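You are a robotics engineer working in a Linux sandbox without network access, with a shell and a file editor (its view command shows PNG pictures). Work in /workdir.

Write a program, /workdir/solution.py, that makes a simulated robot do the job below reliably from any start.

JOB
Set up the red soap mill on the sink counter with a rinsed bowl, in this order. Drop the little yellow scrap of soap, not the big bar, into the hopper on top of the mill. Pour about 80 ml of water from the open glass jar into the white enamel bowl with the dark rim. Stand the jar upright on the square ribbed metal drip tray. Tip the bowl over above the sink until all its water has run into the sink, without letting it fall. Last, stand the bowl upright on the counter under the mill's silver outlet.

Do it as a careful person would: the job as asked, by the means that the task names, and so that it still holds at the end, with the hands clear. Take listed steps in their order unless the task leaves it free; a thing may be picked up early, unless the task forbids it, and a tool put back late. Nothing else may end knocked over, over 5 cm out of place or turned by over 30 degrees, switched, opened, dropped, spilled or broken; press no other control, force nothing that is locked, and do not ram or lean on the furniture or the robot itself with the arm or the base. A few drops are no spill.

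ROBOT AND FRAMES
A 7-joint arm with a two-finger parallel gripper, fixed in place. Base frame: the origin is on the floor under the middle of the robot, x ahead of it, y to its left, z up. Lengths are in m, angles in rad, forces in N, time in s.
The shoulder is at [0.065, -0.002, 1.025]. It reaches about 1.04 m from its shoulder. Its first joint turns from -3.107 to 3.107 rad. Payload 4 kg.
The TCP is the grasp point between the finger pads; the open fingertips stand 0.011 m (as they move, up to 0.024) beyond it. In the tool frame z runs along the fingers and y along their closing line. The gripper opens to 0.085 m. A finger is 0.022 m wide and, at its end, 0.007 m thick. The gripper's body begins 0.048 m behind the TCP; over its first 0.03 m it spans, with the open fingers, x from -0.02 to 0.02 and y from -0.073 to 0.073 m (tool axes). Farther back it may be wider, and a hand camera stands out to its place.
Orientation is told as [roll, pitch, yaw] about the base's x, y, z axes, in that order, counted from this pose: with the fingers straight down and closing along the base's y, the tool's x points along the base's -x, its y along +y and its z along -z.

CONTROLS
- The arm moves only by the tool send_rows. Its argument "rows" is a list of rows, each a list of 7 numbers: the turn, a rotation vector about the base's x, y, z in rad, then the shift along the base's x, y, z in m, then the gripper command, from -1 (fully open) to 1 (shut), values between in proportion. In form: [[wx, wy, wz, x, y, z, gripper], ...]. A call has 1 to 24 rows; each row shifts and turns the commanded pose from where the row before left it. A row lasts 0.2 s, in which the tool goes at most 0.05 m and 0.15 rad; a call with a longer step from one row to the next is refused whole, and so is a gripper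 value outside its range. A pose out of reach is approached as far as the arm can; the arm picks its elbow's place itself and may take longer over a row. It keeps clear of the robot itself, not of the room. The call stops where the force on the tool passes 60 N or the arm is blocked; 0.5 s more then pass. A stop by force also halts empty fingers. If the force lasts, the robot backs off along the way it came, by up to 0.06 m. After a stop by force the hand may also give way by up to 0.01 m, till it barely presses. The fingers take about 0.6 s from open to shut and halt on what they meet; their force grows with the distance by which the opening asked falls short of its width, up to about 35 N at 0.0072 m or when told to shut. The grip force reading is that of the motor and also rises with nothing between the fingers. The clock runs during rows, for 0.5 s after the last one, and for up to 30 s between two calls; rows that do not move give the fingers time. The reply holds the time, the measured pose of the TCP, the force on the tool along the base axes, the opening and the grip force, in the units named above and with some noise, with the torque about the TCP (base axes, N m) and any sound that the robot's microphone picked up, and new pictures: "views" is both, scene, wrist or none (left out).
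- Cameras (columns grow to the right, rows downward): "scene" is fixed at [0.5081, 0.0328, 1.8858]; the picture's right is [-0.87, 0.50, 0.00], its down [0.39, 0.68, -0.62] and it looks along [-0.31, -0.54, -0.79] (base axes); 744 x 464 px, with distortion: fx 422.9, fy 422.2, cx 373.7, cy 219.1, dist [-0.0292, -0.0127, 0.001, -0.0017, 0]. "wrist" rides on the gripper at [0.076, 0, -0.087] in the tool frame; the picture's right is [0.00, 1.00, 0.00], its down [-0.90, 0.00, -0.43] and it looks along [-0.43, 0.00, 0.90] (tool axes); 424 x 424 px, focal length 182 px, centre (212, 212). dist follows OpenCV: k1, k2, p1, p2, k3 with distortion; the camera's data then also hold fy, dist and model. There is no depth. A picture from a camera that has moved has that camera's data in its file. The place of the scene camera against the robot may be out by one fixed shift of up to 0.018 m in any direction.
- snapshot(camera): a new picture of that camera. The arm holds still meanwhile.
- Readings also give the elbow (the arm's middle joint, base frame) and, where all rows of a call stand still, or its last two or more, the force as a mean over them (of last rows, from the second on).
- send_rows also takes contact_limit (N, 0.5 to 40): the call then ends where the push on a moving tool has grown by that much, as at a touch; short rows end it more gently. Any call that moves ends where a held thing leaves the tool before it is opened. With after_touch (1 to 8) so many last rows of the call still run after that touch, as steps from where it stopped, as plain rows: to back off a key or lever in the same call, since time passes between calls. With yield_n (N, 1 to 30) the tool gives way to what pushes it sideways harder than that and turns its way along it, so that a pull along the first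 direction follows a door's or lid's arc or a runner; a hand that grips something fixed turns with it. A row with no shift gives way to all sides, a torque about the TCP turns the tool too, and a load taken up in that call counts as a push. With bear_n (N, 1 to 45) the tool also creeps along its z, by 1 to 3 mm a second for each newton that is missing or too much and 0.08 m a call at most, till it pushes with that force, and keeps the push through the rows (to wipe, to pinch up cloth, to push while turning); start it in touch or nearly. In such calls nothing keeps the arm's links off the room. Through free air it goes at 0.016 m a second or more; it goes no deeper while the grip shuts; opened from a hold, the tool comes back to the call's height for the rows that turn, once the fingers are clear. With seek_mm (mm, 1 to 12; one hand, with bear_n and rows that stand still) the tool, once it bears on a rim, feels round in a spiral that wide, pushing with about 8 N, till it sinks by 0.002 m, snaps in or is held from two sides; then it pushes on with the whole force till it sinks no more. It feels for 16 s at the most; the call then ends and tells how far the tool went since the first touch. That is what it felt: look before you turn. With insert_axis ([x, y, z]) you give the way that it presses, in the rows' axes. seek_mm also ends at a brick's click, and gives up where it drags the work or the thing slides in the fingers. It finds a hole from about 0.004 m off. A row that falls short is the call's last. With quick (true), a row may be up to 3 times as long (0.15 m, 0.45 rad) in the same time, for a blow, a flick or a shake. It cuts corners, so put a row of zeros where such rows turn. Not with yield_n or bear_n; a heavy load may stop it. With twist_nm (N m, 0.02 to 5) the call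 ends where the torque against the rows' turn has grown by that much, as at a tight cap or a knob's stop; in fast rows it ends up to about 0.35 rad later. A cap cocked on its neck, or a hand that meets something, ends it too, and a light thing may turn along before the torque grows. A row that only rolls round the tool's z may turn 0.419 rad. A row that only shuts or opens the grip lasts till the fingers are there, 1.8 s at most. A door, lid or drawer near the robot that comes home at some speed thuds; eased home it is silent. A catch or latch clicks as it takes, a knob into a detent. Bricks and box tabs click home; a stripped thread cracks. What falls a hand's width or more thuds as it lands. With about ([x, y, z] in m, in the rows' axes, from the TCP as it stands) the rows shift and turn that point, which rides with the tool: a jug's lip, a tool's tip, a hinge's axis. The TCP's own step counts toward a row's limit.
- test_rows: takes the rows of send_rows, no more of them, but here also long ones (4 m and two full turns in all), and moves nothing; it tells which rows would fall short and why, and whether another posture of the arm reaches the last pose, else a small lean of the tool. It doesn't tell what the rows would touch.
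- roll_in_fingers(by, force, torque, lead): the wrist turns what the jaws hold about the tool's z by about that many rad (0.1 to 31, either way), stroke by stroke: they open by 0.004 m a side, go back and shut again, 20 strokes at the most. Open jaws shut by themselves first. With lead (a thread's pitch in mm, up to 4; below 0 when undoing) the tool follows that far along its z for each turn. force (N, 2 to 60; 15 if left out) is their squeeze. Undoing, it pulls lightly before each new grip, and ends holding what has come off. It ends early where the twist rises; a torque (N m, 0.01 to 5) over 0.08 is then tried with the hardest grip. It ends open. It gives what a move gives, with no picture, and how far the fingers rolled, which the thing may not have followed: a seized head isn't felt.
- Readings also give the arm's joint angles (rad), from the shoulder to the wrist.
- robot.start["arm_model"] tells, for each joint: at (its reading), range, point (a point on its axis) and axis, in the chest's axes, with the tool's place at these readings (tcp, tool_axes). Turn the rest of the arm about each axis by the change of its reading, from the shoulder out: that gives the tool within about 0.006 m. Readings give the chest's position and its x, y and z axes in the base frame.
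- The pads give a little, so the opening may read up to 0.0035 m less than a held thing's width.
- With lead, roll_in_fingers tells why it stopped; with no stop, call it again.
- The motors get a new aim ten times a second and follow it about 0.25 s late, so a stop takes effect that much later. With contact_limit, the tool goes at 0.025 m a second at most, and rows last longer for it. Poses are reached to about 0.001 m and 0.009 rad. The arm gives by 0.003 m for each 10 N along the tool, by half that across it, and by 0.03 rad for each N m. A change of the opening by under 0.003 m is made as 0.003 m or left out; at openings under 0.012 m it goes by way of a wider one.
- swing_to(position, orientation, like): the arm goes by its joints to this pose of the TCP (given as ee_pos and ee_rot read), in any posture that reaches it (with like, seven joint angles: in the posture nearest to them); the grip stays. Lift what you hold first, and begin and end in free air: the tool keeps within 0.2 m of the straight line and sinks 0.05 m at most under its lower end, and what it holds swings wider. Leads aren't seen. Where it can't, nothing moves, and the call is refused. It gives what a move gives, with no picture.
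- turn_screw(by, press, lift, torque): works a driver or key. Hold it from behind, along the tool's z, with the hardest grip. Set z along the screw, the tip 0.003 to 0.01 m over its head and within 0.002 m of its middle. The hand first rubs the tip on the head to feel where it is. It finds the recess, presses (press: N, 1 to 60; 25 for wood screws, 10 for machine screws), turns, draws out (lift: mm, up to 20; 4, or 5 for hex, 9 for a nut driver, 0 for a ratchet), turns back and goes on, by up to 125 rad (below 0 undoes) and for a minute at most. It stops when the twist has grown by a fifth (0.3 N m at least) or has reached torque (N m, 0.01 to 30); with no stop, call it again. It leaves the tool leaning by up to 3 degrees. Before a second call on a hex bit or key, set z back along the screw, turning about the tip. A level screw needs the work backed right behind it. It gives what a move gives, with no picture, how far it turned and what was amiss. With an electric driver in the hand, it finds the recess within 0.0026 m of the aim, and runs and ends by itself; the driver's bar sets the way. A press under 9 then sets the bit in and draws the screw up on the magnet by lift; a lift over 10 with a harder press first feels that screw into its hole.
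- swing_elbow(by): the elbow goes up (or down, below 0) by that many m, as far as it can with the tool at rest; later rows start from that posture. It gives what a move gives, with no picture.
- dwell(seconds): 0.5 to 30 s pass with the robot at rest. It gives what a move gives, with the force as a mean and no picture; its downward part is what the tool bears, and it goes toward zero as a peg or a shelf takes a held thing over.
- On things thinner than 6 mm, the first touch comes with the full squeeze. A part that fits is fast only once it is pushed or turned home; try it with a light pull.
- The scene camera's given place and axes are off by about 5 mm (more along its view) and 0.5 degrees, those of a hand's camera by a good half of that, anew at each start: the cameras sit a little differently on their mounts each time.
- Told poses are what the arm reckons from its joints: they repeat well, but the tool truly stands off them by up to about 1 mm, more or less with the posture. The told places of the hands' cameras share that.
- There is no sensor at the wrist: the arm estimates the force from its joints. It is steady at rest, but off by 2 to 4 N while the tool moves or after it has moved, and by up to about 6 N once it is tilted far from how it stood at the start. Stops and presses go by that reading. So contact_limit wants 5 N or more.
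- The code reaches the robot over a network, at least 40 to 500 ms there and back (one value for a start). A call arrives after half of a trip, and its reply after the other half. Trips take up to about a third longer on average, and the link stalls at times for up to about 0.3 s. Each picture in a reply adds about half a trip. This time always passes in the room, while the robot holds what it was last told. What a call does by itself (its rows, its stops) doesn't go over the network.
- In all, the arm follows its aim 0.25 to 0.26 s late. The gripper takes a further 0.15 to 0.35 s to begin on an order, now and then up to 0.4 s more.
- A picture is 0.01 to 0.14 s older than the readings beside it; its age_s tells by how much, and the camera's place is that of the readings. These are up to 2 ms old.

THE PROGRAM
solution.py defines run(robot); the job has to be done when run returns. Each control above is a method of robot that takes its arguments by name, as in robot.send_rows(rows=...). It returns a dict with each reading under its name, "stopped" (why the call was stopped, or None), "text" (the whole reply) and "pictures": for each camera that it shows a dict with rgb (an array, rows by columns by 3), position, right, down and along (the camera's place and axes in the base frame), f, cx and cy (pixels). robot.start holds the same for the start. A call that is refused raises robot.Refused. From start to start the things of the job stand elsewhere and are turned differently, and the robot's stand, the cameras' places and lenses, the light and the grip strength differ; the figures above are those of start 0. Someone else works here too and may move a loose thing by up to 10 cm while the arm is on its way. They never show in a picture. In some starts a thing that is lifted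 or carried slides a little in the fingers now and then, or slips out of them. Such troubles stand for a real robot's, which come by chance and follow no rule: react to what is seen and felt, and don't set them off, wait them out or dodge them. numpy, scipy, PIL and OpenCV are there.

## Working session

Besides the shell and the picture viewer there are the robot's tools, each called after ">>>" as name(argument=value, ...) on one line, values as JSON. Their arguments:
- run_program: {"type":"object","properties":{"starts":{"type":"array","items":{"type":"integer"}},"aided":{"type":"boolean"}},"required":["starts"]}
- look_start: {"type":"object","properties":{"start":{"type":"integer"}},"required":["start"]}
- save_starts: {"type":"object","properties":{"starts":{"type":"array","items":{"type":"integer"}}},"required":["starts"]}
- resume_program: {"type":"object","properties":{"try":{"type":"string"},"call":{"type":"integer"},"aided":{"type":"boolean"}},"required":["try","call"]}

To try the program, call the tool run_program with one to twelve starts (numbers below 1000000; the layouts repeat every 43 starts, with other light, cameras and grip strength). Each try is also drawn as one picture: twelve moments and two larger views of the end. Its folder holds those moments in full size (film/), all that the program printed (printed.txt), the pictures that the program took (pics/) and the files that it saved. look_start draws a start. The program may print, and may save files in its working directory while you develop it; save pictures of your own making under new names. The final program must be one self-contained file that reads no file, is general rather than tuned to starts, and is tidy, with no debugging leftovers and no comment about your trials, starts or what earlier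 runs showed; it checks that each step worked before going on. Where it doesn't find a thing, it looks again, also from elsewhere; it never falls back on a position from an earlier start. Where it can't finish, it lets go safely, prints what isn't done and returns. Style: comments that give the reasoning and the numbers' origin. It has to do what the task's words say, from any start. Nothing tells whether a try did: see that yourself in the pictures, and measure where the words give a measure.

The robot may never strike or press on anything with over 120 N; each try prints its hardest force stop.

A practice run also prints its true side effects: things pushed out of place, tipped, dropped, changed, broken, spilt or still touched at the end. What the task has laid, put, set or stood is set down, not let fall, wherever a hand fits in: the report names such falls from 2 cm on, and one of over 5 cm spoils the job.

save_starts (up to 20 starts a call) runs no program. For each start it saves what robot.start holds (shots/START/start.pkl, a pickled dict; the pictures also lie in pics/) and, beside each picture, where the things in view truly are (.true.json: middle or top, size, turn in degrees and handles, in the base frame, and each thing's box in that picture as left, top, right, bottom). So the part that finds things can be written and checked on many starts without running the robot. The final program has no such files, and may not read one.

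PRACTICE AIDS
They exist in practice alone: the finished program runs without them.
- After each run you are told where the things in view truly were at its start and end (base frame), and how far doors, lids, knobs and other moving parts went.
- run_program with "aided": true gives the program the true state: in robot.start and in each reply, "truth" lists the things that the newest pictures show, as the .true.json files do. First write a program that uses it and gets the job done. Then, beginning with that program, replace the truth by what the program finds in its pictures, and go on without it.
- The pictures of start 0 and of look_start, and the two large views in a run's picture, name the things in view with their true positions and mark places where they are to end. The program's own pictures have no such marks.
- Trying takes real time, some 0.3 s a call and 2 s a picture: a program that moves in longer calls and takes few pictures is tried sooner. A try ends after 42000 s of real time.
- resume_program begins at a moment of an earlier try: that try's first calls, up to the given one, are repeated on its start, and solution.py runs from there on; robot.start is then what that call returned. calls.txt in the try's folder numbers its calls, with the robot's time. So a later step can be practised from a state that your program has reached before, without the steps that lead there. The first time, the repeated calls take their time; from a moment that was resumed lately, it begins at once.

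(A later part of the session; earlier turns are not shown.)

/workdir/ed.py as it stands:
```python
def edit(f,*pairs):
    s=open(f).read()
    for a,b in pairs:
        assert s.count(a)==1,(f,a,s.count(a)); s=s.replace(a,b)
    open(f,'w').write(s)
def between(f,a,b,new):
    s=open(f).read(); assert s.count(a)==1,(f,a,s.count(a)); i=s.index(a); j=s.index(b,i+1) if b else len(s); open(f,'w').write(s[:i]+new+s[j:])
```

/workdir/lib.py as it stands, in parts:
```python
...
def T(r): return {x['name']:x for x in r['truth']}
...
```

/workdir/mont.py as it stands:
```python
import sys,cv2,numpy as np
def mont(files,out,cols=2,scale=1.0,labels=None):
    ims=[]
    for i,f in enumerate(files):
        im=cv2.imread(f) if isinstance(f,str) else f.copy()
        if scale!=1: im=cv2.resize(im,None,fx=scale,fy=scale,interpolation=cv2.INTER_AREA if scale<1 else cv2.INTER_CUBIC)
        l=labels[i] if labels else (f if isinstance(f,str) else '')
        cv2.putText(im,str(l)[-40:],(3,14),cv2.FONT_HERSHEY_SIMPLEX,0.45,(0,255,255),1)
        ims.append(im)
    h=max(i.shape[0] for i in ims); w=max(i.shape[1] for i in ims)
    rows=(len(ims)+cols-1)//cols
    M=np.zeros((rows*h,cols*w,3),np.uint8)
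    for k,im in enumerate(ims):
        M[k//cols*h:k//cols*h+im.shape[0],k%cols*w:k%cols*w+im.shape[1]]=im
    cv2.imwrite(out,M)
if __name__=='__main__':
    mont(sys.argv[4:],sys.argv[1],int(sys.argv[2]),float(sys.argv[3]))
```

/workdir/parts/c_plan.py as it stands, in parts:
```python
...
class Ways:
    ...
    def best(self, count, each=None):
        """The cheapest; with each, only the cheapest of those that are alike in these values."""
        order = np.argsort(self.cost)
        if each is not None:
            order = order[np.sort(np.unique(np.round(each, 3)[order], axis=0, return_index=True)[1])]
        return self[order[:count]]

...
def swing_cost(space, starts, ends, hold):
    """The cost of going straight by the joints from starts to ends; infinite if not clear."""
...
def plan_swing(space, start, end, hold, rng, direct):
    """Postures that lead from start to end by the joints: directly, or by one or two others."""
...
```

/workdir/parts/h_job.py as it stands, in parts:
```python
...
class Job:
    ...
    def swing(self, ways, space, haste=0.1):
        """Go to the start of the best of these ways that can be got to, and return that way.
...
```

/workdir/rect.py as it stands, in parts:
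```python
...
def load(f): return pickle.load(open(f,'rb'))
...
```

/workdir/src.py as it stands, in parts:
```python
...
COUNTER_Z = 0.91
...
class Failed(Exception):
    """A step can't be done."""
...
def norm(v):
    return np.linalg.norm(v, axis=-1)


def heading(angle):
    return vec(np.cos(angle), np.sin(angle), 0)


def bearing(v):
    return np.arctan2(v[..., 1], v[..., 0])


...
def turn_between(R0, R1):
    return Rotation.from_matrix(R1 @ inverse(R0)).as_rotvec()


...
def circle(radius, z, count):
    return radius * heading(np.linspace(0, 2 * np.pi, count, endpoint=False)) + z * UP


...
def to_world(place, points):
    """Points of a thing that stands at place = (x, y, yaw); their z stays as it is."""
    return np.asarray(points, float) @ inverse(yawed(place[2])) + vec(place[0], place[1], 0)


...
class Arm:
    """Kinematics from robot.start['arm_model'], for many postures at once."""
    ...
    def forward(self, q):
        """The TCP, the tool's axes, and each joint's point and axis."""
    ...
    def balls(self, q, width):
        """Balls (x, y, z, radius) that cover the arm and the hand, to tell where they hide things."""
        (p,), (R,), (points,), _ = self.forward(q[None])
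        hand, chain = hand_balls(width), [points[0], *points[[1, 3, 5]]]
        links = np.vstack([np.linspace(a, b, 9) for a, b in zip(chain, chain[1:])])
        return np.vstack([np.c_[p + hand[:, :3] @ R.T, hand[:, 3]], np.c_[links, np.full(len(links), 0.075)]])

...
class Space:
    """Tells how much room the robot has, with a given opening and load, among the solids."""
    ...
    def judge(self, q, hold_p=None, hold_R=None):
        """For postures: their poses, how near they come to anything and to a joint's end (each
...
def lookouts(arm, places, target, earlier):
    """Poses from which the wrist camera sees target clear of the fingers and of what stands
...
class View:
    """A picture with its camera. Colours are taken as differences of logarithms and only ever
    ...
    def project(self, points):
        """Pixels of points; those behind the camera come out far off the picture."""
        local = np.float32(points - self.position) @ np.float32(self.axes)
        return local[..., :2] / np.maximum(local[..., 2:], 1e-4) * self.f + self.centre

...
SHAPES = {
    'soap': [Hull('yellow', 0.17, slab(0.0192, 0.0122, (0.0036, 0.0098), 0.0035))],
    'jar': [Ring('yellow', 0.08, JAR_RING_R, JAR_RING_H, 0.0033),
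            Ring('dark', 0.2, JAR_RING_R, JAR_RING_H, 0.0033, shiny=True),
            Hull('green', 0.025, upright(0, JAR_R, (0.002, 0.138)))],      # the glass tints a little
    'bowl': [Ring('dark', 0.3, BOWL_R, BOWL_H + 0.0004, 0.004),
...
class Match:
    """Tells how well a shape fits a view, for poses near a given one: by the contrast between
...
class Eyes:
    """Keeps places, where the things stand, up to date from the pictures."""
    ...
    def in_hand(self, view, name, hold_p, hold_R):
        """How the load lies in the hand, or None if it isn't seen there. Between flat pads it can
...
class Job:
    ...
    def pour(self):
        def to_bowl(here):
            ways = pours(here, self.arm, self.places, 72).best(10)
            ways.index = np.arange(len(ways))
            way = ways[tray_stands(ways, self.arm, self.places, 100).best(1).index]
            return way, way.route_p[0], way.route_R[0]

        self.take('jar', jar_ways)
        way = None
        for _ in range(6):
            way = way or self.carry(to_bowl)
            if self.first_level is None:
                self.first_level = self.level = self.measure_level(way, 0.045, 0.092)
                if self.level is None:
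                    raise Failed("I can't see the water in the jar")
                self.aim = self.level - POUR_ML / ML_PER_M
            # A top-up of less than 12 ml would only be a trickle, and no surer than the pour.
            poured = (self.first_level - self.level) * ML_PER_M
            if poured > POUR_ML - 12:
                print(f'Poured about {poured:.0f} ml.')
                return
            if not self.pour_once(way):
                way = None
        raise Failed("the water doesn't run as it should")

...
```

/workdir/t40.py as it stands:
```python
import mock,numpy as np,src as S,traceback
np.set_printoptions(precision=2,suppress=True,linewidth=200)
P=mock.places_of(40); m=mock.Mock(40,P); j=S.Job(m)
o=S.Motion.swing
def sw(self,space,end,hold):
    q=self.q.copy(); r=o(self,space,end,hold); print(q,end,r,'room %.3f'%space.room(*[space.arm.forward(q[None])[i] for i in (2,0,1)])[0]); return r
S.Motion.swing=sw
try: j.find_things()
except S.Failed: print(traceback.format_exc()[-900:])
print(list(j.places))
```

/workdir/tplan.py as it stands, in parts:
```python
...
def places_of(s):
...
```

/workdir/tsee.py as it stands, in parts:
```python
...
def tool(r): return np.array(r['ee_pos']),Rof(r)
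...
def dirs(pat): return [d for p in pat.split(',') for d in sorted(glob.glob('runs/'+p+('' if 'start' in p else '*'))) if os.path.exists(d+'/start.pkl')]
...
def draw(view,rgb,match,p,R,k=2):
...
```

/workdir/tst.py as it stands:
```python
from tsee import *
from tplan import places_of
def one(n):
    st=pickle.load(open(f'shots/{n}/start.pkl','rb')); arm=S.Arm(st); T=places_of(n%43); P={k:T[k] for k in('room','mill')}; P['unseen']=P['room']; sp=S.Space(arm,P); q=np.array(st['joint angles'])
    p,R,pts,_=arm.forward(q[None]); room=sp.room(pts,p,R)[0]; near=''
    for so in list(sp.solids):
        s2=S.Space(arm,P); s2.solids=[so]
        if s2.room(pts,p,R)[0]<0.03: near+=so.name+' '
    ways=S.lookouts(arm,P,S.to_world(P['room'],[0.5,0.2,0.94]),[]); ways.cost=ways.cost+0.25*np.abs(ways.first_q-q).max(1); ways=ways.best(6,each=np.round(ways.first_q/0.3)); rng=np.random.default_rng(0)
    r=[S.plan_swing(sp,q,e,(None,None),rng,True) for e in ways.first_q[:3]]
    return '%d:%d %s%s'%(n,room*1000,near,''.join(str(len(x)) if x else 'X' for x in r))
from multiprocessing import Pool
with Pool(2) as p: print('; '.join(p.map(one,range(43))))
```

```bash
cd /workdir && export OMP_NUM_THREADS=1 OPENBLAS_NUM_THREADS=1 && python3 - <<'E'
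from ed import *
between('parts/h_job.py','    def swing(self, ways','    def with_room','''    def swing(self, ways, space, haste=0.1):
        """Go to the start of the best of these ways that can be got to, and return that way.
        haste: the cost of swinging a joint by one radian."""
        ways.cost = ways.cost + haste * np.abs(ways.first_q - self.motion.q).max(1)
        ways = ways.best(5, each=np.round(ways.first_q / 0.3))
        for i in range(len(ways)):
            if self.motion.swing(space, ways.first_q[i], (self.hold_p, self.hold_R)):
                return ways[[i]]
        raise Failed('there is no clear way for the arm')

''')
between('parts/c_plan.py','def plan_swing(','def swing_legs','''def plan_swing(space, start, end, hold, rng, direct):
    """Postures that lead from start to end by the joints. If that can't be done directly, a tree of
    clear swings is grown from either end, through random postures, till the two meet."""
    if direct and np.isfinite(swing_cost(space, start[None], end[None], hold)[0]):
        return [end]
    trees = [[(0, [start])], [(0, [end])]]      # for each branch: its cost and its postures
    for _ in range(7):
        tips = [np.array([branch[-1] for _, branch in tree]) for tree in trees]
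        a, b = (rng.choice(postures, 500) for postures in tips)
        vias = (a + (b - a) * rng.uniform(-0.2, 1.2, (500, 1)).clip(0, 1)
                + rng.normal(0, 1, (500, 7)) * rng.uniform(0.2, 0.6, (500, 1)))
        _, _, near, _, allowed = space.judge(vias, *hold)
        vias = vias[allowed & (near == 0)]
        if not len(vias):
            continue
        grown = []
        for side, tree in enumerate(trees):
            # The joints near the shoulder move the arm the most.
            nearest = norm((vias[:, None] - tips[side]) * [3, 3, 2, 2, 1, 1, 0.5]).argmin(1)
            ends = (vias, tips[1][nearest]) if side else (tips[0][nearest], vias)
            grown.append([(tree[i][0] + cost, tree[i][1] + [via])
                          for i, via, cost in zip(nearest, vias, swing_cost(space, *ends, hold))])
            tree += [branch for branch in grown[-1] if np.isfinite(branch[0])]
        there, back = min(zip(*grown), key=lambda pair: pair[0][0] + pair[1][0])
        if np.isfinite(there[0] + back[0]):
            return there[1][1:] + back[1][-2::-1]
    return None


''')
E
python3 build.py dev_truth.py dev_log.py; time python3 tst.py; python3 t40.py
```

```text
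0:35 121; 1:30 111; 2:35 111; 3:35 222; 4:35 211; 5:35 222; 6:30 111; 7:29 unseen 111; 8:35 122; 9:35 262; 10:29 unseen 111; 11:35 222; 12:35 221; 13:35 112; 14:35 121; 15:35 446; 16:29 unseen 112; 17:29 unseen 111; 18:35 111; 19:35 112; 20:35 112; 21:35 111; 22:35 122; 23:5 mill unseen 222; 24:33 111; 25:35 221; 26:35 222; 27:35 122; 28:35 222; 29:35 211; 30:35 112; 31:35 222; 32:35 211; 33:35 111; 34:35 221; 35:35 222; 36:30 112; 37:35 444; 38:35 121; 39:29 unseen 121; 40:35 444; 41:35 111; 42:29 unseen 111
[-2.21 -0.64 -1.12  1.57 -0.59  1.83 -2.13] [-0.56  0.47 -1.51  1.4   0.68  1.34 -0.54] True room 0.035
[-0.56  0.47 -1.51  1.4   0.68  1.34 -0.54] [ 0.16  0.77 -0.85  0.57  1.01  1.8  -1.18] True room 0.035
['room', 'mill', 'bowl', 'jar', 'tray', 'pusher', 'soap']
real	0m23.306s
user	0m40.047s
sys	0m0.401s
```

```bash
cd /workdir && export OMP_NUM_THREADS=1 OPENBLAS_NUM_THREADS=1 && python3 - <<'E'
from ed import *
edit('parts/c_plan.py',("""        _, _, near, _, allowed = space.judge(vias, *hold)
        vias = vias[allowed & (near == 0)]
""","""        p, _, near, _, allowed = space.judge(vias, *hold)
        vias = vias[allowed & (near == 0) & (p[:, 2] > COUNTER_Z + 0.05)]
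"""),("""            return there[1][1:] + back[1][-2::-1]
    return None
""","""            return tightened(space, there[1] + back[1][-2::-1], hold, rng)[1:]
    return None


def tightened(space, path, hold, rng):
    \"\"\"Draw each inner posture toward its neighbours' middle, as far as the swings stay clear.\"\"\"
    for i in 2 * list(range(1, len(path) - 1)):
        before, after = np.tile(path[i - 1], (80, 1)), np.tile(path[i + 1], (80, 1))
        shares = np.vstack([np.zeros(7), rng.uniform(-0.3, 1.6, (79, 7)).clip(0, 1)])
        tries = path[i] + shares * ((before + after) / 2 - path[i])
        cost = swing_cost(space, before, tries, hold) + swing_cost(space, tries, after, hold)
        cost[space.judge(tries, *hold)[2] > 0] = np.inf
        path[i] = tries[np.argmin(cost + 0.3 * (norm(tries - before) + norm(tries - after)))]
    return path
"""))
E
python3 build.py dev_truth.py dev_log.py; cat > tst5.py <<'E'
from tsee import *
from tplan import places_of
np.set_printoptions(precision=2,suppress=True,linewidth=200)
T0=S.tightened
for n in (9,15,37,40,3):
    st=pickle.load(open(f'shots/{n}/start.pkl','rb')); arm=S.Arm(st); T=places_of(n%43); P={k:T[k] for k in('room','mill')}; P['unseen']=P['room']; sp=S.Space(arm,P); q=np.array(st['joint angles'])
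    ways=S.lookouts(arm,P,S.to_world(P['room'],[0.5,0.2,0.94]),[]); ways.cost=ways.cost+0.25*np.abs(ways.first_q-q).max(1); e=ways.best(1).first_q[0]
    for f in (lambda s,p,h,r:p,T0):
        S.tightened=f; t=time.time(); v=np.array([q]+S.plan_swing(sp,q,e,(None,None),np.random.default_rng(0),True)); t=time.time()-t
        d=np.vstack([np.linspace(a,b,20) for a,b in zip(v,v[1:])]); p=arm.forward(d)[0]
        print(n,len(v)-1,'travel',np.abs(np.diff(v,axis=0)).sum(0),'tcp len %.2f'%S.norm(np.diff(p,axis=0)).sum(),p.min(0),p.max(0),'%.1fs'%t)
E
python3 tst5.py
```

```text
9 2 travel [2.93 1.11 0.3  0.94 1.48 1.02 1.87] tcp len 1.21 [ 0.23 -0.47  1.13] [0.53 0.04 1.46] 0.3s
9 2 travel [2.93 1.11 0.2  0.87 1.48 0.16 1.06] tcp len 1.20 [ 0.06 -0.37  1.13] [0.53 0.04 1.36] 0.4s
15 4 travel [2.87 1.05 0.81 1.19 2.38 1.12 2.27] tcp len 1.66 [ 0.08 -0.46  1.12] [0.53 0.03 1.49] 0.5s
15 4 travel [2.87 1.05 0.52 0.51 1.41 0.72 1.25] tcp len 1.25 [ 0.1  -0.47  1.13] [0.53 0.03 1.37] 0.7s
37 4 travel [2.62 1.31 1.48 0.74 2.67 1.9  2.38] tcp len 1.84 [ 0.07 -0.51  1.13] [ 0.53 -0.    1.67] 0.5s
37 4 travel [2.62 0.98 1.05 0.4  1.59 1.4  1.37] tcp len 1.58 [-0.   -0.53  1.13] [ 0.53 -0.    1.48] 0.8s
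40 4 travel [2.37 1.15 1.55 1.87 1.99 0.74 1.59] tcp len 2.28 [ 0.13 -0.59  1.13] [0.61 0.18 1.59] 0.6s
40 4 travel [2.28 1.1  0.39 0.65 1.27 0.5  1.59] tcp len 0.99 [ 0.35 -0.35  1.13] [0.53 0.18 1.34] 0.9s
3 2 travel [1.29 0.42 0.75 0.71 0.68 0.58 1.69] tcp len 0.71 [ 0.16 -0.56  0.98] [ 0.49 -0.11  1.22] 0.5s
3 2 travel [1.29 0.28 0.61 0.71 0.59 0.31 1.69] tcp len 0.59 [ 0.22 -0.56  0.98] [ 0.49 -0.11  1.16] 0.6s
```

```bash
cd /workdir && export OMP_NUM_THREADS=1 OPENBLAS_NUM_THREADS=1 && grep -H -E "slid|unseen in hand|left the|leaves" runs/01[0-7]*/printed.txt | cut -c6-150 | head -40; (time python3 mock.py "[9,15,28,37,40]" | cut -c1-200) 2>&1 | grep -v '^$' | head -8
```

```text
012_start17/printed.txt:  slid bowl call 107 [-7.1  0.1  2.3] [-2.  -1.9 -0. ]
012_start7/printed.txt:  slid bowl call 93 [ 4.  -1.7 -2. ] [-0.5 -1.1 -0.1]
012_start8/printed.txt:  slid bowl call 109 [ 2.1  0.3 -1.3] [-0.5 -2.7 -0. ]
014_start2/printed.txt:  unseen in hand jar call 30
014_start2/printed.txt:  unseen in hand jar call 37
015_start108/printed.txt:  slid bowl call 123 [-5.  -1.   0.8] [ 1.9 -0.6 -0. ]
016_start112/printed.txt:  slid bowl call 141 [ 4.8  1.2 -0.7] [-2.2  0.  -0. ]
016_start113/printed.txt:  slid bowl call 97 [ 3.7 -1.6 -2.1] [-0.2 -1.5 -0.1]
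016_start116/printed.txt:  slid bowl call 95 [ 2.5 -0.6 -1. ] [-0.9 -1.8 -0.1]
016_start118/printed.txt:  slid bowl call 112 [2.7 0.3 2.2] [-1.3 -2.4 -0. ]
016_start119/printed.txt:  slid bowl call 111 [ 5.3 -1.3 -0.6] [ 0.1  0.8 -0. ]
016_start120/printed.txt:  slid soap call 29 [-4.4  0.9  1.9] [-0.  -2.6 -0. ]
016_start120/printed.txt:  slid bowl call 102 [ 3.1  0.3 -2.8] [-1.2 -1.1 -0. ]
016_start122/printed.txt:  slid bowl call 106 [ 3.7 -0.1 -0.4] [-1.4 -0.7 -0. ]
016_start123/printed.txt:  slid bowl call 101 [ 5.4 -0.2 -2.4] [-1.1  0.6  0. ]
016_start125/printed.txt:  slid bowl call 96 [ 3.1 -1.1 -1.7] [-0.7 -1.4 -0. ]
 9  calls 167 swing 10 cpu 24 | Poured about 98 ml. / All steps are done.
15  calls 164 swing 10 cpu 25 | Poured about 98 ml. / All steps are done.
28  calls 232 swing 11 cpu 51 | Poured about 98 ml. / All steps are done.
37  calls 165 swing 10 cpu 24 | Poured about 98 ml. / All steps are done.
40  calls 166 swing 10 cpu 30 | Poured about 98 ml. / All steps are done.
real	1m21.287s
user	2m29.665s
sys	0m5.096s
```

>>> run_program(starts=[157,126,138,144,166,130])

```text
start 157: the program ran to its end; ended at 329 s after 160 calls; force stops 0; side effects: none; picture: runs/019_start157/film.png
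truly, at the start (base frame, m): soap end middle [0.153, -0.742, 0.916], turned -98.0 degrees; soap mill hopper top [0.092, -0.728, 1.086], turned -135.0 degrees; glass jar middle [0.256, -0.629, 0.996], turned -137.0 degrees; enamel bowl middle [0.367, -0.52, 0.94], turned -77.0 degrees; drip tray top [0.45, -0.747, 0.911], turned 135.0 degrees; sink bowl middle [0.719, -0.337, 0.752], turned -135.0 degrees; mill catch spot top [0.154, -0.666, 0.91], turned 135.0 degrees
truly, at the end (base frame, m): glass jar middle [0.427, -0.728, 1.0], turned -166.0 degrees; enamel bowl middle [0.152, -0.667, 0.94], turned -134.0 degrees; drip tray top [0.45, -0.747, 0.911], turned 135.0 degrees; sink bowl middle [0.719, -0.337, 0.752], turned -135.0 degrees; mill catch spot top [0.154, -0.666, 0.91], turned 135.0 degrees; soap mill crank middle [0.08, -0.74, 1.045], turned to -0.0 degrees (shut 0.0, open 360.0); soap mill pusher middle [0.212, -0.806, 0.951], turned -135.0 degrees; ribbed drip tray middle [0.45, -0.747, 0.916], turned 135.0 degrees; top wash counter drawer middle [0.154, -0.803, 0.787], slid to 0.0 (shut 0.0, open 0.475); iron water filter tap middle [0.452, -0.793, 1.229], turned to 0.0 degrees (shut 0.0, open 90.0); conditioner dispenser plunger middle [0.301, -0.951, 1.178], slid to -0.0 (shut 0.0, open 0.022); dosing cup middle [-0.017, -0.959, 0.948], turned -135.0 degrees; second wash counter drawer middle [0.154, -0.803, 0.641], slid to 0.0 (shut 0.0, open 0.475)
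truly, parts that move: iron water filter tap turns from 0 (shut) to 90 (open) degrees: 0 at the start, 0 to 0 on the way, 0 at the end; conditioner dispenser plunger slides from 0 (shut) to 22 (open) mm: -0 at the start, -0 to -0 on the way, -0 at the end; top wash counter drawer slides from 0 (shut) to 475 (open) mm: 0 at the start, 0 to 0 on the way, 0 at the end; detergent dispenser plunger slides from 0 (shut) to 22 (open) mm: -0 at the start, -0 to -0 on the way, -0 at the end; soap mill crank turns from 0 (shut) to 360 (open) degrees: -0 at the start, -0 to -0 on the way, -0 at the end; second wash counter drawer slides from 0 (shut) to 475 (open) mm: 0 at the start, 0 to 0 on the way, 0 at the end; tap spout turns from 0 (shut) to 60 (open) degrees: 0 at the start, 0 to 0 on the way, 0 at the end; tap lever turns from 0 (shut) to 40 (open) degrees: -0 at the start, -0 to -0 on the way, -0 at the end
  change at call 6 [('tray', 'new')]
  STOP 30 drop_soap>drag_soap>reach>with_room>set_down>glide>through>send stopped in row 9: the force on the tool changed by as much as was asked; the commanded pose now lies on the row's line, as far along as the tool got [1.2, -0.1, -3.0]
  STOP 45 drop_soap>drag_soap>glide>through>send stopped in row 13: the force on the tool changed by as much as was asked; the commanded pose now lies on the row's line, as far along as the tool got [0.8, 1.8, 1.8]
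  change at call 50 [('soap', 'new')]
  slid soap call 64 [6.2 0.9 7.3] [ 0.   4.  -0.1]
  level 57.5 call 99
  goal 28.8 tilt 91.1
  level 28.8 call 108
Poured about 80 ml.
  change at call 120 [('tray', 6)]
  slid bowl call 135 [ 3.9 -0.1 -1.1] [-1.1 -0.9  0. ]
All steps are done.
calls 160 pictures 67 t 327.4 cpu 71

start 126: the program ran to its end; ended at 245 s after 122 calls; force stops 0; side effects: none; picture: runs/019_start126/film.png
truly, at the start (base frame, m): soap end middle [0.494, 0.071, 0.916], turned -9.0 degrees; soap mill hopper top [0.728, 0.021, 1.086], turned -45.0 degrees; glass jar middle [0.582, 0.152, 0.996], turned -108.0 degrees; enamel bowl middle [0.453, 0.234, 0.94], turned 90.0 degrees; drip tray top [0.754, 0.321, 0.911], turned -135.0 degrees; sink bowl middle [0.337, 0.648, 0.752], turned -45.0 degrees; mill catch spot top [0.666, 0.083, 0.91], turned -135.0 degrees; soap mill crank middle [0.74, 0.009, 1.045], turned to -0.0 degrees (shut 0.0, open 360.0)
truly, at the end (base frame, m): soap end middle [0.735, 0.023, 1.105], turned 45.0 degrees; soap mill hopper top [0.728, 0.021, 1.086], turned -45.0 degrees; glass jar middle [0.754, 0.32, 1.0], turned -122.0 degrees; enamel bowl middle [0.666, 0.083, 0.94], turned 124.0 degrees; drip tray top [0.754, 0.321, 0.911], turned -135.0 degrees; sink bowl middle [0.337, 0.648, 0.752], turned -45.0 degrees; mill catch spot top [0.666, 0.083, 0.91], turned -135.0 degrees; soap mill crank middle [0.74, 0.009, 1.045], turned to -0.0 degrees (shut 0.0, open 360.0); soap mill pusher middle [0.806, 0.141, 0.951], turned -45.0 degrees; ribbed drip tray middle [0.754, 0.321, 0.916], turned -135.0 degrees; top wash counter drawer middle [0.803, 0.083, 0.787], slid to 0.0 (shut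 0.0, open 0.475); iron water filter tap middle [0.793, 0.381, 1.229], turned to 0.0 degrees (shut 0.0, open 90.0); conditioner dispenser plunger middle [0.951, 0.23, 1.178], slid to -0.0 (shut 0.0, open 0.022); laundry soap bar middle [0.782, 0.533, 0.927], turned -45.0 degrees; second wash counter drawer middle [0.803, 0.083, 0.641], slid to 0.0 (shut 0.0, open 0.475)
truly, parts that move: soap mill crank turns from 0 (shut) to 360 (open) degrees: -0 at the start, -0 to -0 on the way, -0 at the end; iron water filter tap turns from 0 (shut) to 90 (open) degrees: 0 at the start, 0 to 0 on the way, 0 at the end; conditioner dispenser plunger slides from 0 (shut) to 22 (open) mm: -0 at the start, -0 to -0 on the way, -0 at the end; top wash counter drawer slides from 0 (shut) to 475 (open) mm: 0 at the start, 0 to 0 on the way, 0 at the end; detergent dispenser plunger slides from 0 (shut) to 22 (open) mm: -0 at the start, -0 to -0 on the way, -0 at the end; second wash counter drawer slides from 0 (shut) to 475 (open) mm: 0 at the start, 0 to 0 on the way, 0 at the end; tap lever turns from 0 (shut) to 40 (open) degrees: -0 at the start, -0 to -0 on the way, -0 at the end; tap spout turns from 0 (shut) to 60 (open) degrees: 0 at the start, 0 to 0 on the way, 0 at the end
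  level 69.5 call 59
  goal 40.8 tilt 88.0
  level 39.3 call 68
Poured about 84 ml.
  slid bowl call 96 [ 3.1 -0.1 -1. ] [-0.8 -1.3 -0. ]
All steps are done.
calls 122 pictures 49 t 244.1 cpu 48

start 138: the program ran to its end; ended at 285 s after 151 calls; force stops 0; side effects: none; picture: runs/019_start138/film.png
truly, at the start (base frame, m): soap end middle [0.601, -0.172, 0.916], turned -22.0 degrees; soap mill hopper top [0.53, -0.45, 1.086], turned -90.0 degrees; glass jar middle [0.418, -0.458, 0.996], turned -137.0 degrees; enamel bowl middle [0.461, -0.173, 0.94], turned -50.0 degrees; drip tray top [0.726, -0.21, 0.911], turned -180.0 degrees; sink bowl middle [0.696, 0.27, 0.752], turned -90.0 degrees; mill catch spot top [0.53, -0.362, 0.91], turned -180.0 degrees
truly, at the end (base frame, m): soap end middle [0.534, -0.454, 1.091], turned -97.0 degrees; soap mill hopper top [0.53, -0.45, 1.086], turned -90.0 degrees; glass jar middle [0.726, -0.209, 1.0], turned -93.0 degrees; enamel bowl middle [0.53, -0.362, 0.94], turned -81.0 degrees; drip tray top [0.726, -0.21, 0.911], turned -180.0 degrees; sink bowl middle [0.696, 0.27, 0.752], turned -90.0 degrees; mill catch spot top [0.53, -0.362, 0.91], turned -180.0 degrees; soap mill crank middle [0.53, -0.467, 1.045], turned to -0.0 degrees (shut 0.0, open 360.0); soap mill pusher middle [0.67, -0.42, 0.951], turned -90.0 degrees; ribbed drip tray middle [0.726, -0.21, 0.916], turned -180.0 degrees; top wash counter drawer middle [0.627, -0.459, 0.787], slid to 0.0 (shut 0.0, open 0.475); iron water filter tap middle [0.83, -0.241, 1.229], turned to 0.0 degrees (shut 0.0, open 90.0); conditioner dispenser plunger middle [0.835, -0.46, 1.178], slid to -0.0 (shut 0.0, open 0.022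); dosing cup middle [0.546, -0.69, 0.948], turned -90.0 degrees; second wash counter drawer middle [0.627, -0.459, 0.641], slid to 0.0 (shut 0.0, open 0.475)
truly, parts that move: soap mill crank turns from 0 (shut) to 360 (open) degrees: -0 at the start, -0 to -0 on the way, -0 at the end; iron water filter tap turns from 0 (shut) to 90 (open) degrees: 0 at the start, 0 to 0 on the way, 0 at the end; conditioner dispenser plunger slides from 0 (shut) to 22 (open) mm: -0 at the start, -0 to -0 on the way, -0 at the end; top wash counter drawer slides from 0 (shut) to 475 (open) mm: 0 at the start, 0 to 0 on the way, 0 at the end; detergent dispenser plunger slides from 0 (shut) to 22 (open) mm: -0 at the start, -0 to -0 on the way, -0 at the end; second wash counter drawer slides from 0 (shut) to 475 (open) mm: 0 at the start, 0 to 0 on the way, 0 at the end; tap spout turns from 0 (shut) to 60 (open) degrees: 0 at the start, 0 to 0 on the way, 0 at the end; tap lever turns from 0 (shut) to 40 (open) degrees: -0 at the start, -0 to -0 on the way, -0 at the end
  change at call 8 [('jar', 'new')]
  slid jar call 48 [15.6  0.5 11.7] [-0.   6.7 -0.1]
  STOP 57 pour>take>reach>with_room>set_down>glide>through>send stopped in row 9: the force on the tool changed by as much as was asked; the commanded pose now lies on the row's line, as far along as the tool got [2.6, 0.9, -1.8]
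  change at call 61 [('jar', 19)]
  level 64.8 call 86
  goal 36.1 tilt 89.2
  level 32.3 call 96
Poured about 90 ml.
  slid bowl call 125 [ 3.6 -1.4 -0.9] [-0.5 -0.7 -0.1]
All steps are done.
calls 151 pictures 60 t 284.6 cpu 65

start 144: the program ran to its end; ended at 365 s after 196 calls; force stops 0; side effects: none; picture: runs/019_start144/film.png
truly, at the start (base frame, m): soap end middle [0.546, -0.267, 0.916], turned 55.0 degrees; soap mill hopper top [0.53, -0.5, 1.086], turned -90.0 degrees; glass jar middle [0.433, -0.364, 0.996], turned 87.0 degrees; enamel bowl middle [0.612, -0.152, 0.94], turned 175.0 degrees; drip tray top [0.76, -0.315, 0.911], turned -180.0 degrees; sink bowl middle [0.696, 0.22, 0.752], turned -90.0 degrees; mill catch spot top [0.53, -0.412, 0.91], turned -180.0 degrees
truly, at the end (base frame, m): soap end middle [0.537, -0.507, 1.091], turned 91.0 degrees; soap mill hopper top [0.53, -0.5, 1.086], turned -90.0 degrees; glass jar middle [0.763, -0.316, 1.0], turned 87.0 degrees; enamel bowl middle [0.53, -0.413, 0.94], turned 140.0 degrees; drip tray top [0.76, -0.315, 0.911], turned 180.0 degrees; sink bowl middle [0.696, 0.22, 0.752], turned -90.0 degrees; mill catch spot top [0.53, -0.412, 0.91], turned -180.0 degrees; soap mill crank middle [0.53, -0.517, 1.045], turned to 0.0 degrees (shut 0.0, open 360.0); soap mill pusher middle [0.67, -0.47, 0.951], turned -90.0 degrees; ribbed drip tray middle [0.76, -0.315, 0.916], turned 180.0 degrees; top wash counter drawer middle [0.627, -0.509, 0.787], slid to 0.0 (shut 0.0, open 0.475); iron water filter tap middle [0.83, -0.291, 1.229], turned to 0.0 degrees (shut 0.0, open 90.0); conditioner dispenser plunger middle [0.835, -0.51, 1.178], slid to -0.0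 (shut 0.0, open 0.022); laundry soap bar middle [0.93, -0.185, 0.927], turned -90.0 degrees; second wash counter drawer middle [0.627, -0.509, 0.641], slid to 0.0 (shut 0.0, open 0.475)
truly, parts that move: soap mill crank turns from 0 (shut) to 360 (open) degrees: -0 at the start, -0 to -0 on the way, 0 at the end; iron water filter tap turns from 0 (shut) to 90 (open) degrees: 0 at the start, 0 to 0 on the way, 0 at the end; conditioner dispenser plunger slides from 0 (shut) to 22 (open) mm: -0 at the start, -0 to -0 on the way, -0 at the end; top wash counter drawer slides from 0 (shut) to 475 (open) mm: 0 at the start, 0 to 0 on the way, 0 at the end; detergent dispenser plunger slides from 0 (shut) to 22 (open) mm: -0 at the start, -0 to -0 on the way, -0 at the end; second wash counter drawer slides from 0 (shut) to 475 (open) mm: 0 at the start, 0 to 0 on the way, 0 at the end; tap spout turns from 0 (shut) to 60 (open) degrees: 0 at the start, 0 to 0 on the way, 0 at the end; tap lever turns from 0 (shut) to 40 (open) degrees: -0 at the start, -0 to -0 on the way, -0 at the end
  change at call 8 [('bowl', 'new')]
  level 68.0 call 56
  goal 39.3 tilt 88.4
  level 63.3 call 65
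  goal 27.3 tilt 91.5
  level 63.6 call 74
  goal 9.2 tilt 92.0
  level 62.7 call 83
  goal -17.5 tilt 92.0
  level 63.7 call 92
  goal -58.2 tilt 92.0
  level 62.6 call 102
  goal -118.5 tilt 92.0
  level -111.3 call 111
80 ml into the bowl: the water doesn't run as it should
Poured about 500 ml.
All steps are done.
calls 196 pictures 89 t 364.8 cpu 67

start 166: the program ran to its end; ended at 214 s after 123 calls; force stops 0; side effects: none; picture: runs/019_start166/film.png
truly, at the start (base frame, m): soap end middle [0.397, -0.305, 0.916], turned 36.0 degrees; soap mill hopper top [0.53, -0.55, 1.086], turned -90.0 degrees; glass jar middle [0.753, -0.509, 0.996], turned -177.0 degrees; enamel bowl middle [0.557, -0.268, 0.94], turned 129.0 degrees; drip tray top [0.76, -0.365, 0.911], turned -180.0 degrees; sink bowl middle [0.696, 0.17, 0.752], turned -90.0 degrees; mill catch spot top [0.53, -0.462, 0.91], turned -180.0 degrees
truly, at the end (base frame, m): soap end middle [0.536, -0.547, 1.091], turned -95.0 degrees; soap mill hopper top [0.53, -0.55, 1.086], turned -90.0 degrees; glass jar middle [0.761, -0.364, 1.0], turned -115.0 degrees; enamel bowl middle [0.53, -0.463, 0.94], turned 80.0 degrees; drip tray top [0.76, -0.365, 0.911], turned -180.0 degrees; sink bowl middle [0.696, 0.17, 0.752], turned -90.0 degrees; mill catch spot top [0.53, -0.462, 0.91], turned -180.0 degrees; soap mill crank middle [0.53, -0.567, 1.045], turned to -0.0 degrees (shut 0.0, open 360.0); soap mill pusher middle [0.67, -0.52, 0.951], turned -90.0 degrees; ribbed drip tray middle [0.76, -0.365, 0.916], turned -180.0 degrees; top wash counter drawer middle [0.627, -0.559, 0.787], slid to 0.0 (shut 0.0, open 0.475); iron water filter tap middle [0.83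, -0.341, 1.229], turned to 0.0 degrees (shut 0.0, open 90.0); conditioner dispenser plunger middle [0.835, -0.56, 1.178], slid to -0.0 (shut 0.0, open 0.022); laundry soap bar middle [0.93, -0.235, 0.927], turned -90.0 degrees; second wash counter drawer middle [0.627, -0.559, 0.641], slid to 0.0 (shut 0.0, open 0.475)
truly, parts that move: iron water filter tap turns from 0 (shut) to 90 (open) degrees: 0 at the start, 0 to 0 on the way, 0 at the end; soap mill crank turns from 0 (shut) to 360 (open) degrees: -0 at the start, -0 to -0 on the way, -0 at the end; conditioner dispenser plunger slides from 0 (shut) to 22 (open) mm: -0 at the start, -0 to -0 on the way, -0 at the end; top wash counter drawer slides from 0 (shut) to 475 (open) mm: 0 at the start, 0 to 0 on the way, 0 at the end; detergent dispenser plunger slides from 0 (shut) to 22 (open) mm: -0 at the start, -0 to -0 on the way, -0 at the end; second wash counter drawer slides from 0 (shut) to 475 (open) mm: 0 at the start, 0 to 0 on the way, 0 at the end; tap spout turns from 0 (shut) to 60 (open) degrees: 0 at the start, 0 to 0 on the way, 0 at the end; tap lever turns from 0 (shut) to 40 (open) degrees: -0 at the start, -0 to -0 on the way, -0 at the end
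  level 64.8 call 59
  goal 36.1 tilt 89.2
  level 37.8 call 68
Poured about 75 ml.
  slid bowl call 98 [ 4.2 -0.7 -2.7] [-1.1 -1.6  0. ]
All steps are done.
calls 123 pictures 49 t 213.3 cpu 44

start 130: the program ran to its end; ended at 261 s after 140 calls; force stops 0; side effects: none; picture: runs/019_start130/film.png
truly, at the start (base frame, m): soap end middle [0.429, -0.427, 0.916], turned 17.0 degrees; soap mill hopper top [0.53, -0.45, 1.086], turned -90.0 degrees; glass jar middle [0.546, -0.29, 0.996], turned 133.0 degrees; enamel bowl middle [0.534, -0.092, 0.94], turned 1.0 degrees; drip tray top [0.76, -0.255, 0.911], turned -180.0 degrees; sink bowl middle [0.696, 0.27, 0.752], turned -90.0 degrees; mill catch spot top [0.53, -0.362, 0.91], turned -180.0 degrees; tap spout middle [0.852, 0.27, 1.182], turned to 0.0 degrees (shut 0.0, open 60.0)
truly, at the end (base frame, m): soap end middle [0.537, -0.452, 1.091], turned -88.0 degrees; soap mill hopper top [0.53, -0.45, 1.086], turned -90.0 degrees; glass jar middle [0.731, -0.255, 1.0], turned -167.0 degrees; enamel bowl middle [0.53, -0.362, 0.94], turned -29.0 degrees; drip tray top [0.76, -0.255, 0.911], turned 180.0 degrees; sink bowl middle [0.696, 0.27, 0.752], turned -90.0 degrees; mill catch spot top [0.53, -0.362, 0.91], turned -180.0 degrees; soap mill crank middle [0.53, -0.467, 1.045], turned to 0.0 degrees (shut 0.0, open 360.0); soap mill pusher middle [0.67, -0.42, 0.951], turned -90.0 degrees; ribbed drip tray middle [0.76, -0.255, 0.916], turned 180.0 degrees; top wash counter drawer middle [0.627, -0.459, 0.787], slid to 0.0 (shut 0.0, open 0.475); iron water filter tap middle [0.83, -0.241, 1.229], turned to 0.0 degrees (shut 0.0, open 90.0); conditioner dispenser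 plunger middle [0.835, -0.46, 1.178], slid to -0.0 (shut 0.0, open 0.022); laundry soap bar middle [0.93, -0.125, 0.927], turned -90.0 degrees; second wash counter drawer middle [0.627, -0.459, 0.641], slid to 0.0 (shut 0.0, open 0.475)
truly, parts that move: tap spout turns from 0 (shut) to 60 (open) degrees: 0 at the start, 0 to 0 on the way, 0 at the end; soap mill crank turns from 0 (shut) to 360 (open) degrees: -0 at the start, -0 to -0 on the way, 0 at the end; iron water filter tap turns from 0 (shut) to 90 (open) degrees: 0 at the start, 0 to 0 on the way, 0 at the end; conditioner dispenser plunger slides from 0 (shut) to 22 (open) mm: -0 at the start, -0 to -0 on the way, -0 at the end; top wash counter drawer slides from 0 (shut) to 475 (open) mm: 0 at the start, 0 to 0 on the way, 0 at the end; second wash counter drawer slides from 0 (shut) to 475 (open) mm: 0 at the start, 0 to 0 on the way, 0 at the end; detergent dispenser plunger slides from 0 (shut) to 22 (open) mm: -0 at the start, -0 to -0 on the way, -0 at the end; tap lever turns from 0 (shut) to 40 (open) degrees: -0 at the start, -0 to -0 on the way, -0 at the end
  change at call 13 [('soap', 53)]
  REFUSED 36 swing_to drop_soap>swing>swing>swing_leg it found no way there; nothing moved
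  REFUSED 37 swing_to drop_soap>swing>swing>swing_leg it found no way there; nothing moved
  REFUSED 38 swing_to drop_soap>swing>swing>swing_leg it found no way there; nothing moved
  REFUSED 39 swing_to drop_soap>swing>swing>swing_leg it found no way there; nothing moved
  REFUSED 40 swing_to drop_soap>swing>swing>swing_leg it found no way there; nothing moved
  REFUSED 41 swing_to drop_soap>swing>swing>swing_leg it found no way there; nothing moved
  REFUSED 42 swing_to drop_soap>swing>swing>swing_leg it found no way there; nothing moved
  REFUSED 43 swing_to drop_soap>swing>swing>swing_leg it found no way there; nothing moved
  level 64.3 call 78
  goal 35.6 tilt 89.4
  level 34.3 call 87
Poured about 83 ml.
  slid bowl call 115 [ 2.2 -0.2 -1.2] [-0.9 -2.5 -0. ]
All steps are done.
calls 140 pictures 54 t 259.8 cpu 49
```

```bash
cd /workdir && export OMP_NUM_THREADS=1 OPENBLAS_NUM_THREADS=1 && cat > t144.py <<'E'
from tsee import *
import sys
d=dirs(sys.argv[1])[0]; V=[pickle.load(open(f,'rb')) for f in sorted(glob.glob(d+'/v*.pkl'))]; arm=S.Arm(pickle.load(open(d+'/start.pkl','rb')))
ims=[]
for v in V:
    if 'measure_level' in v['who']:
        view=S.View(v,[],v['mounts']['wrist']); p,R=tool(v['reading']); hp,hR=v['hold']; P=p+R@hp; ax=R@hR[:,2]; k=3
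        im=cv2.resize(np.ascontiguousarray(v['rgb'][...,::-1]),None,fx=k,fy=k,interpolation=cv2.INTER_CUBIC)
        for l in np.arange(0.02,0.081,0.01):
            for a in (-0.7,0,0.7):
                uv=(view.project(P+l*ax+S.WATER_R*S.heading(S.bearing(P-view.position)+a))+0.5)*k; cv2.circle(im,tuple(np.int32(uv)),1,(0,0,255),-1)
            cv2.putText(im,'%d'%round(l*1000),tuple(np.int32(uv)+[4,3]),0,0.35,(0,0,255))
        ims.append(im[130*k:290*k,132*k:292*k]); print(v['call'],hp,np.degrees(S.turn_between(np.eye(3),R@hR))[:2])
mont(ims[:6],'v/a.png',3,1.0)
E
python3 t144.py 019_start144
```

```text
56 [-0.1028 -0.0002  0.0258] [ 0.0351 -0.0862]
65 [-0.1023 -0.0002  0.026 ] [0.0807 0.2055]
74 [-0.1026 -0.0002  0.0263] [ 0.1812 -0.1897]
83 [-0.103  -0.0002  0.026 ] [0.3129 0.1072]
92 [-0.1027 -0.0002  0.0257] [ 0.2278 -0.0709]
102 [-0.1029 -0.0003  0.026 ] [ 0.0628 -0.0838]
111 [-0.1027 -0.0002  0.0262] [-0.0885 -0.0972]
```

View /workdir/v/a.png

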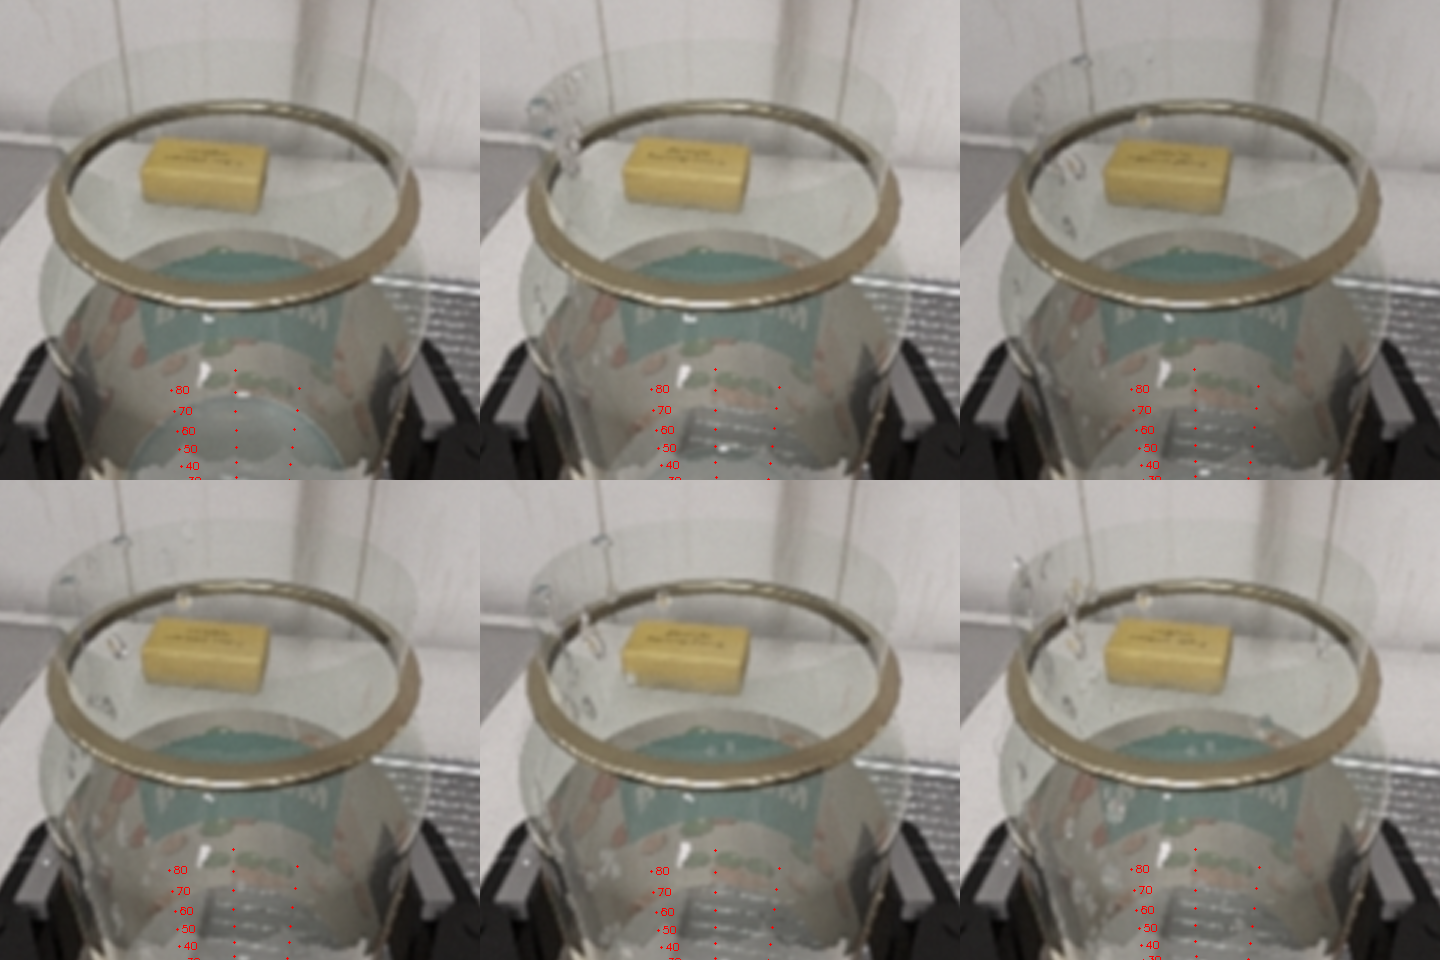

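```bash
cd /workdir && export OMP_NUM_THREADS=1 OPENBLAS_NUM_THREADS=1 && cat > th.py <<'E'
"""in-hand fits: run, then calls"""
from tsee import *
import sys
ims=[]
class M: pass
for spec in sys.argv[1:]:
    pat,calls=spec.split(':'); d=dirs(pat)[0]; V=[pickle.load(open(f,'rb')) for f in sorted(glob.glob(d+'/v*.pkl'))]; arm=S.Arm(pickle.load(open(d+'/start.pkl','rb')))
    lo,hi=map(int,calls.split('-'))
    for v in V:
        if 'check_hold' in v['who'] and lo<=v['call']<=hi:
            r=v['reading']; view=S.View(v,arm.balls(np.array(r['joint angles']),r['width']),v['mounts']['wrist']); m=M(); m.p,m.R=p,R=tool(r); e=S.Eyes(None,m); n=v['held']; h=e.in_hand(view,n,*v['hold'])
            for hh in (v['hold'],h):
                if hh is None: continue
                P,A=p+R@hh[0],R@hh[1]; mm=S.Match(view,S.SHAPES[n],P,A,1.6); ims.append(draw(view,v['rgb'],mm,P,A,2)[150:700,200:650]); print(v['call'],n,hh[0],'score %.2f'%mm(P[None],A[None])[0],'width',r['width'],'pitch %.0f'%np.degrees(np.arcsin(-R[2,2])))
mont(ims[:8],'v/a.png',4,0.85)
E
python3 th.py 019_start138:40-56 019_start157:60-66
```

```text
48 jar [-0.0955 -0.      0.0955] score 0.27 width 0.0636 pitch 45
48 jar [-0.0799  0.0005  0.1072] score 0.50 width 0.0636 pitch 45
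53 jar [-0.0799  0.0005  0.1072] score 0.36 width 0.0636 pitch 52
53 jar [-0.0794  0.0004  0.1071] score 0.37 width 0.0636 pitch 52
64 soap [-0.0119 -0.      0.0256] score 0.22 width 0.0264 pitch 45
64 soap [-0.0057  0.0009  0.0329] score 0.76 width 0.0264 pitch 45
```

View /workdir/v/a.png

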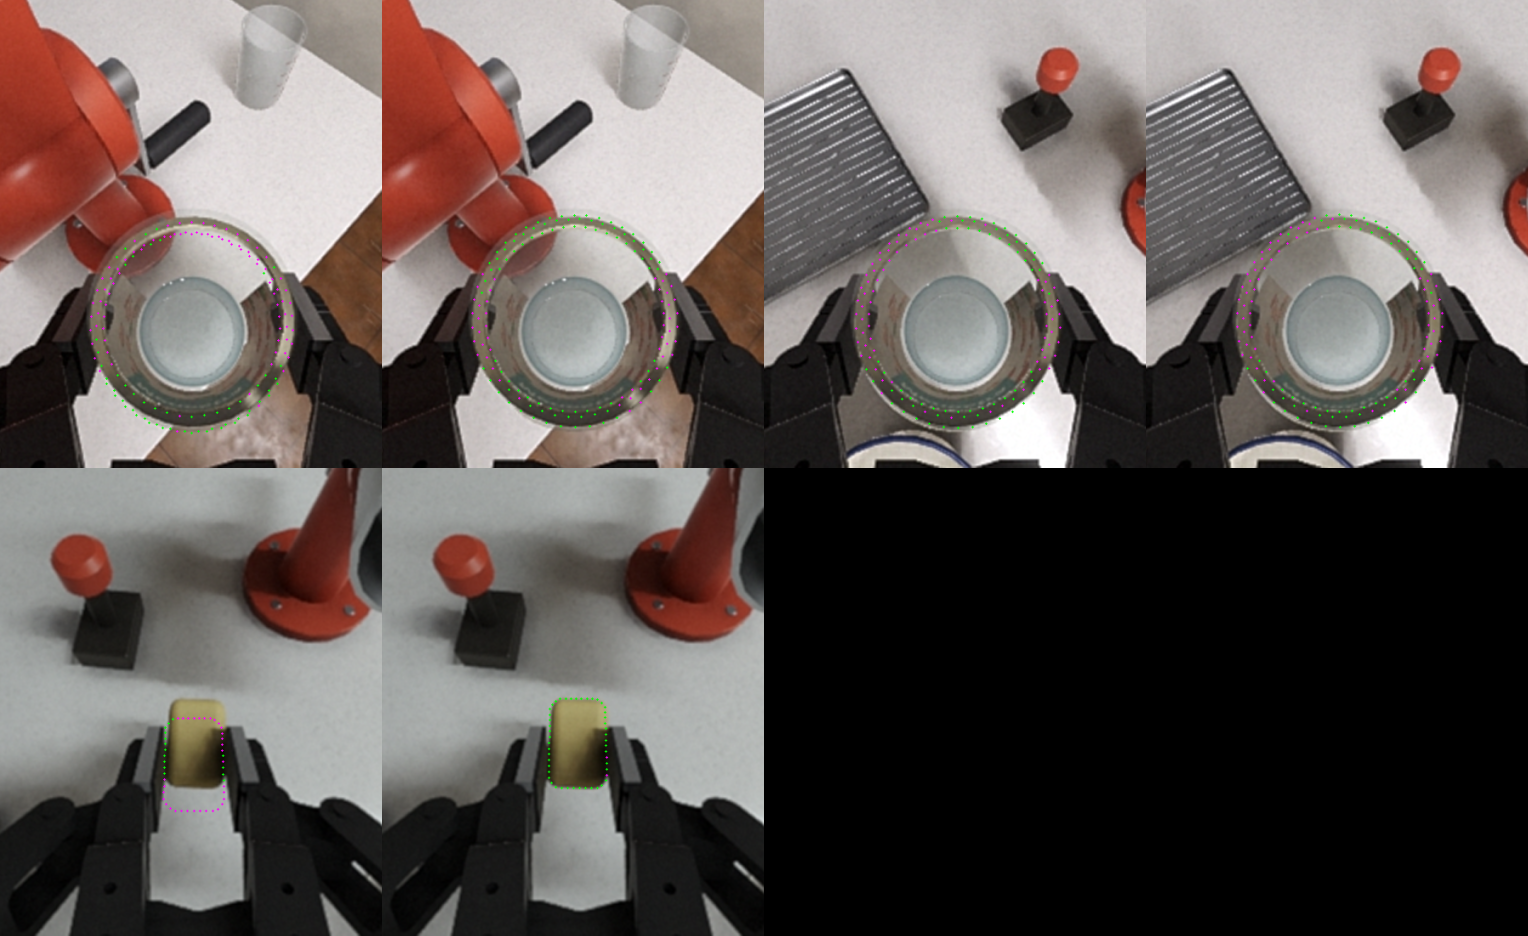

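```bash
cd /workdir && export OMP_NUM_THREADS=1 OPENBLAS_NUM_THREADS=1 && time python3 th2.py 015,016,017,019
```

```text
142
lean gain ('019_start138', 48) [0.51 0.51 0.6  2.61 2.63 6.7 ]
lean gain ('016_start120', 57) [ 0.37  0.36  0.45  0.42  0.41 -1.39]
lean gain ('016_start122', 55) [ 0.38  0.38  0.46  0.12  0.13 -1.31]
lean gain ('016_start116', 54) [ 0.53  0.53  0.59  0.1   0.1  -0.82]
lean gain ('019_start130', 69) [ 0.37  0.37  0.43  1.97  1.98 -1.1 ]
lean gain ('016_start116', 49) [ 0.46  0.46  0.51  0.99  1.   -0.76]
wide gain ('016_start123', 60) [ 0.47  0.48  0.48  0.97  3.74 -0.8 ]
wide gain ('016_start119', 88) [ 0.45  0.45  0.46  0.69  0.67 -0.06]
wide gain ('019_start138', 78) [ 0.38  0.38  0.4   0.64  0.66 -1.33]
wide gain ('019_start144', 112) [ 0.49  0.49  0.49  0.26  0.27 -0.09]
wide gain ('016_start123', 71) [ 0.45  0.45  0.48  0.54  0.51 -0.64]
low ('015_start105', 59) [0.32 0.32 0.31 1.04 1.04 0.23]
low ('016_start122', 51) [ 0.35  0.35  0.38  1.05  1.03 -1.42]
low ('015_start108', 94) [ 0.36  0.36  0.37  0.69  0.7  -0.48]
low ('019_start144', 67) [ 0.36  0.36  0.37  0.92  0.92 -0.1 ]
lean sd 0.8459199945437941 [0.3527 0.8994 2.9593]
real	0m57.135s
user	1m35.015s
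sys	0m3.163s
```

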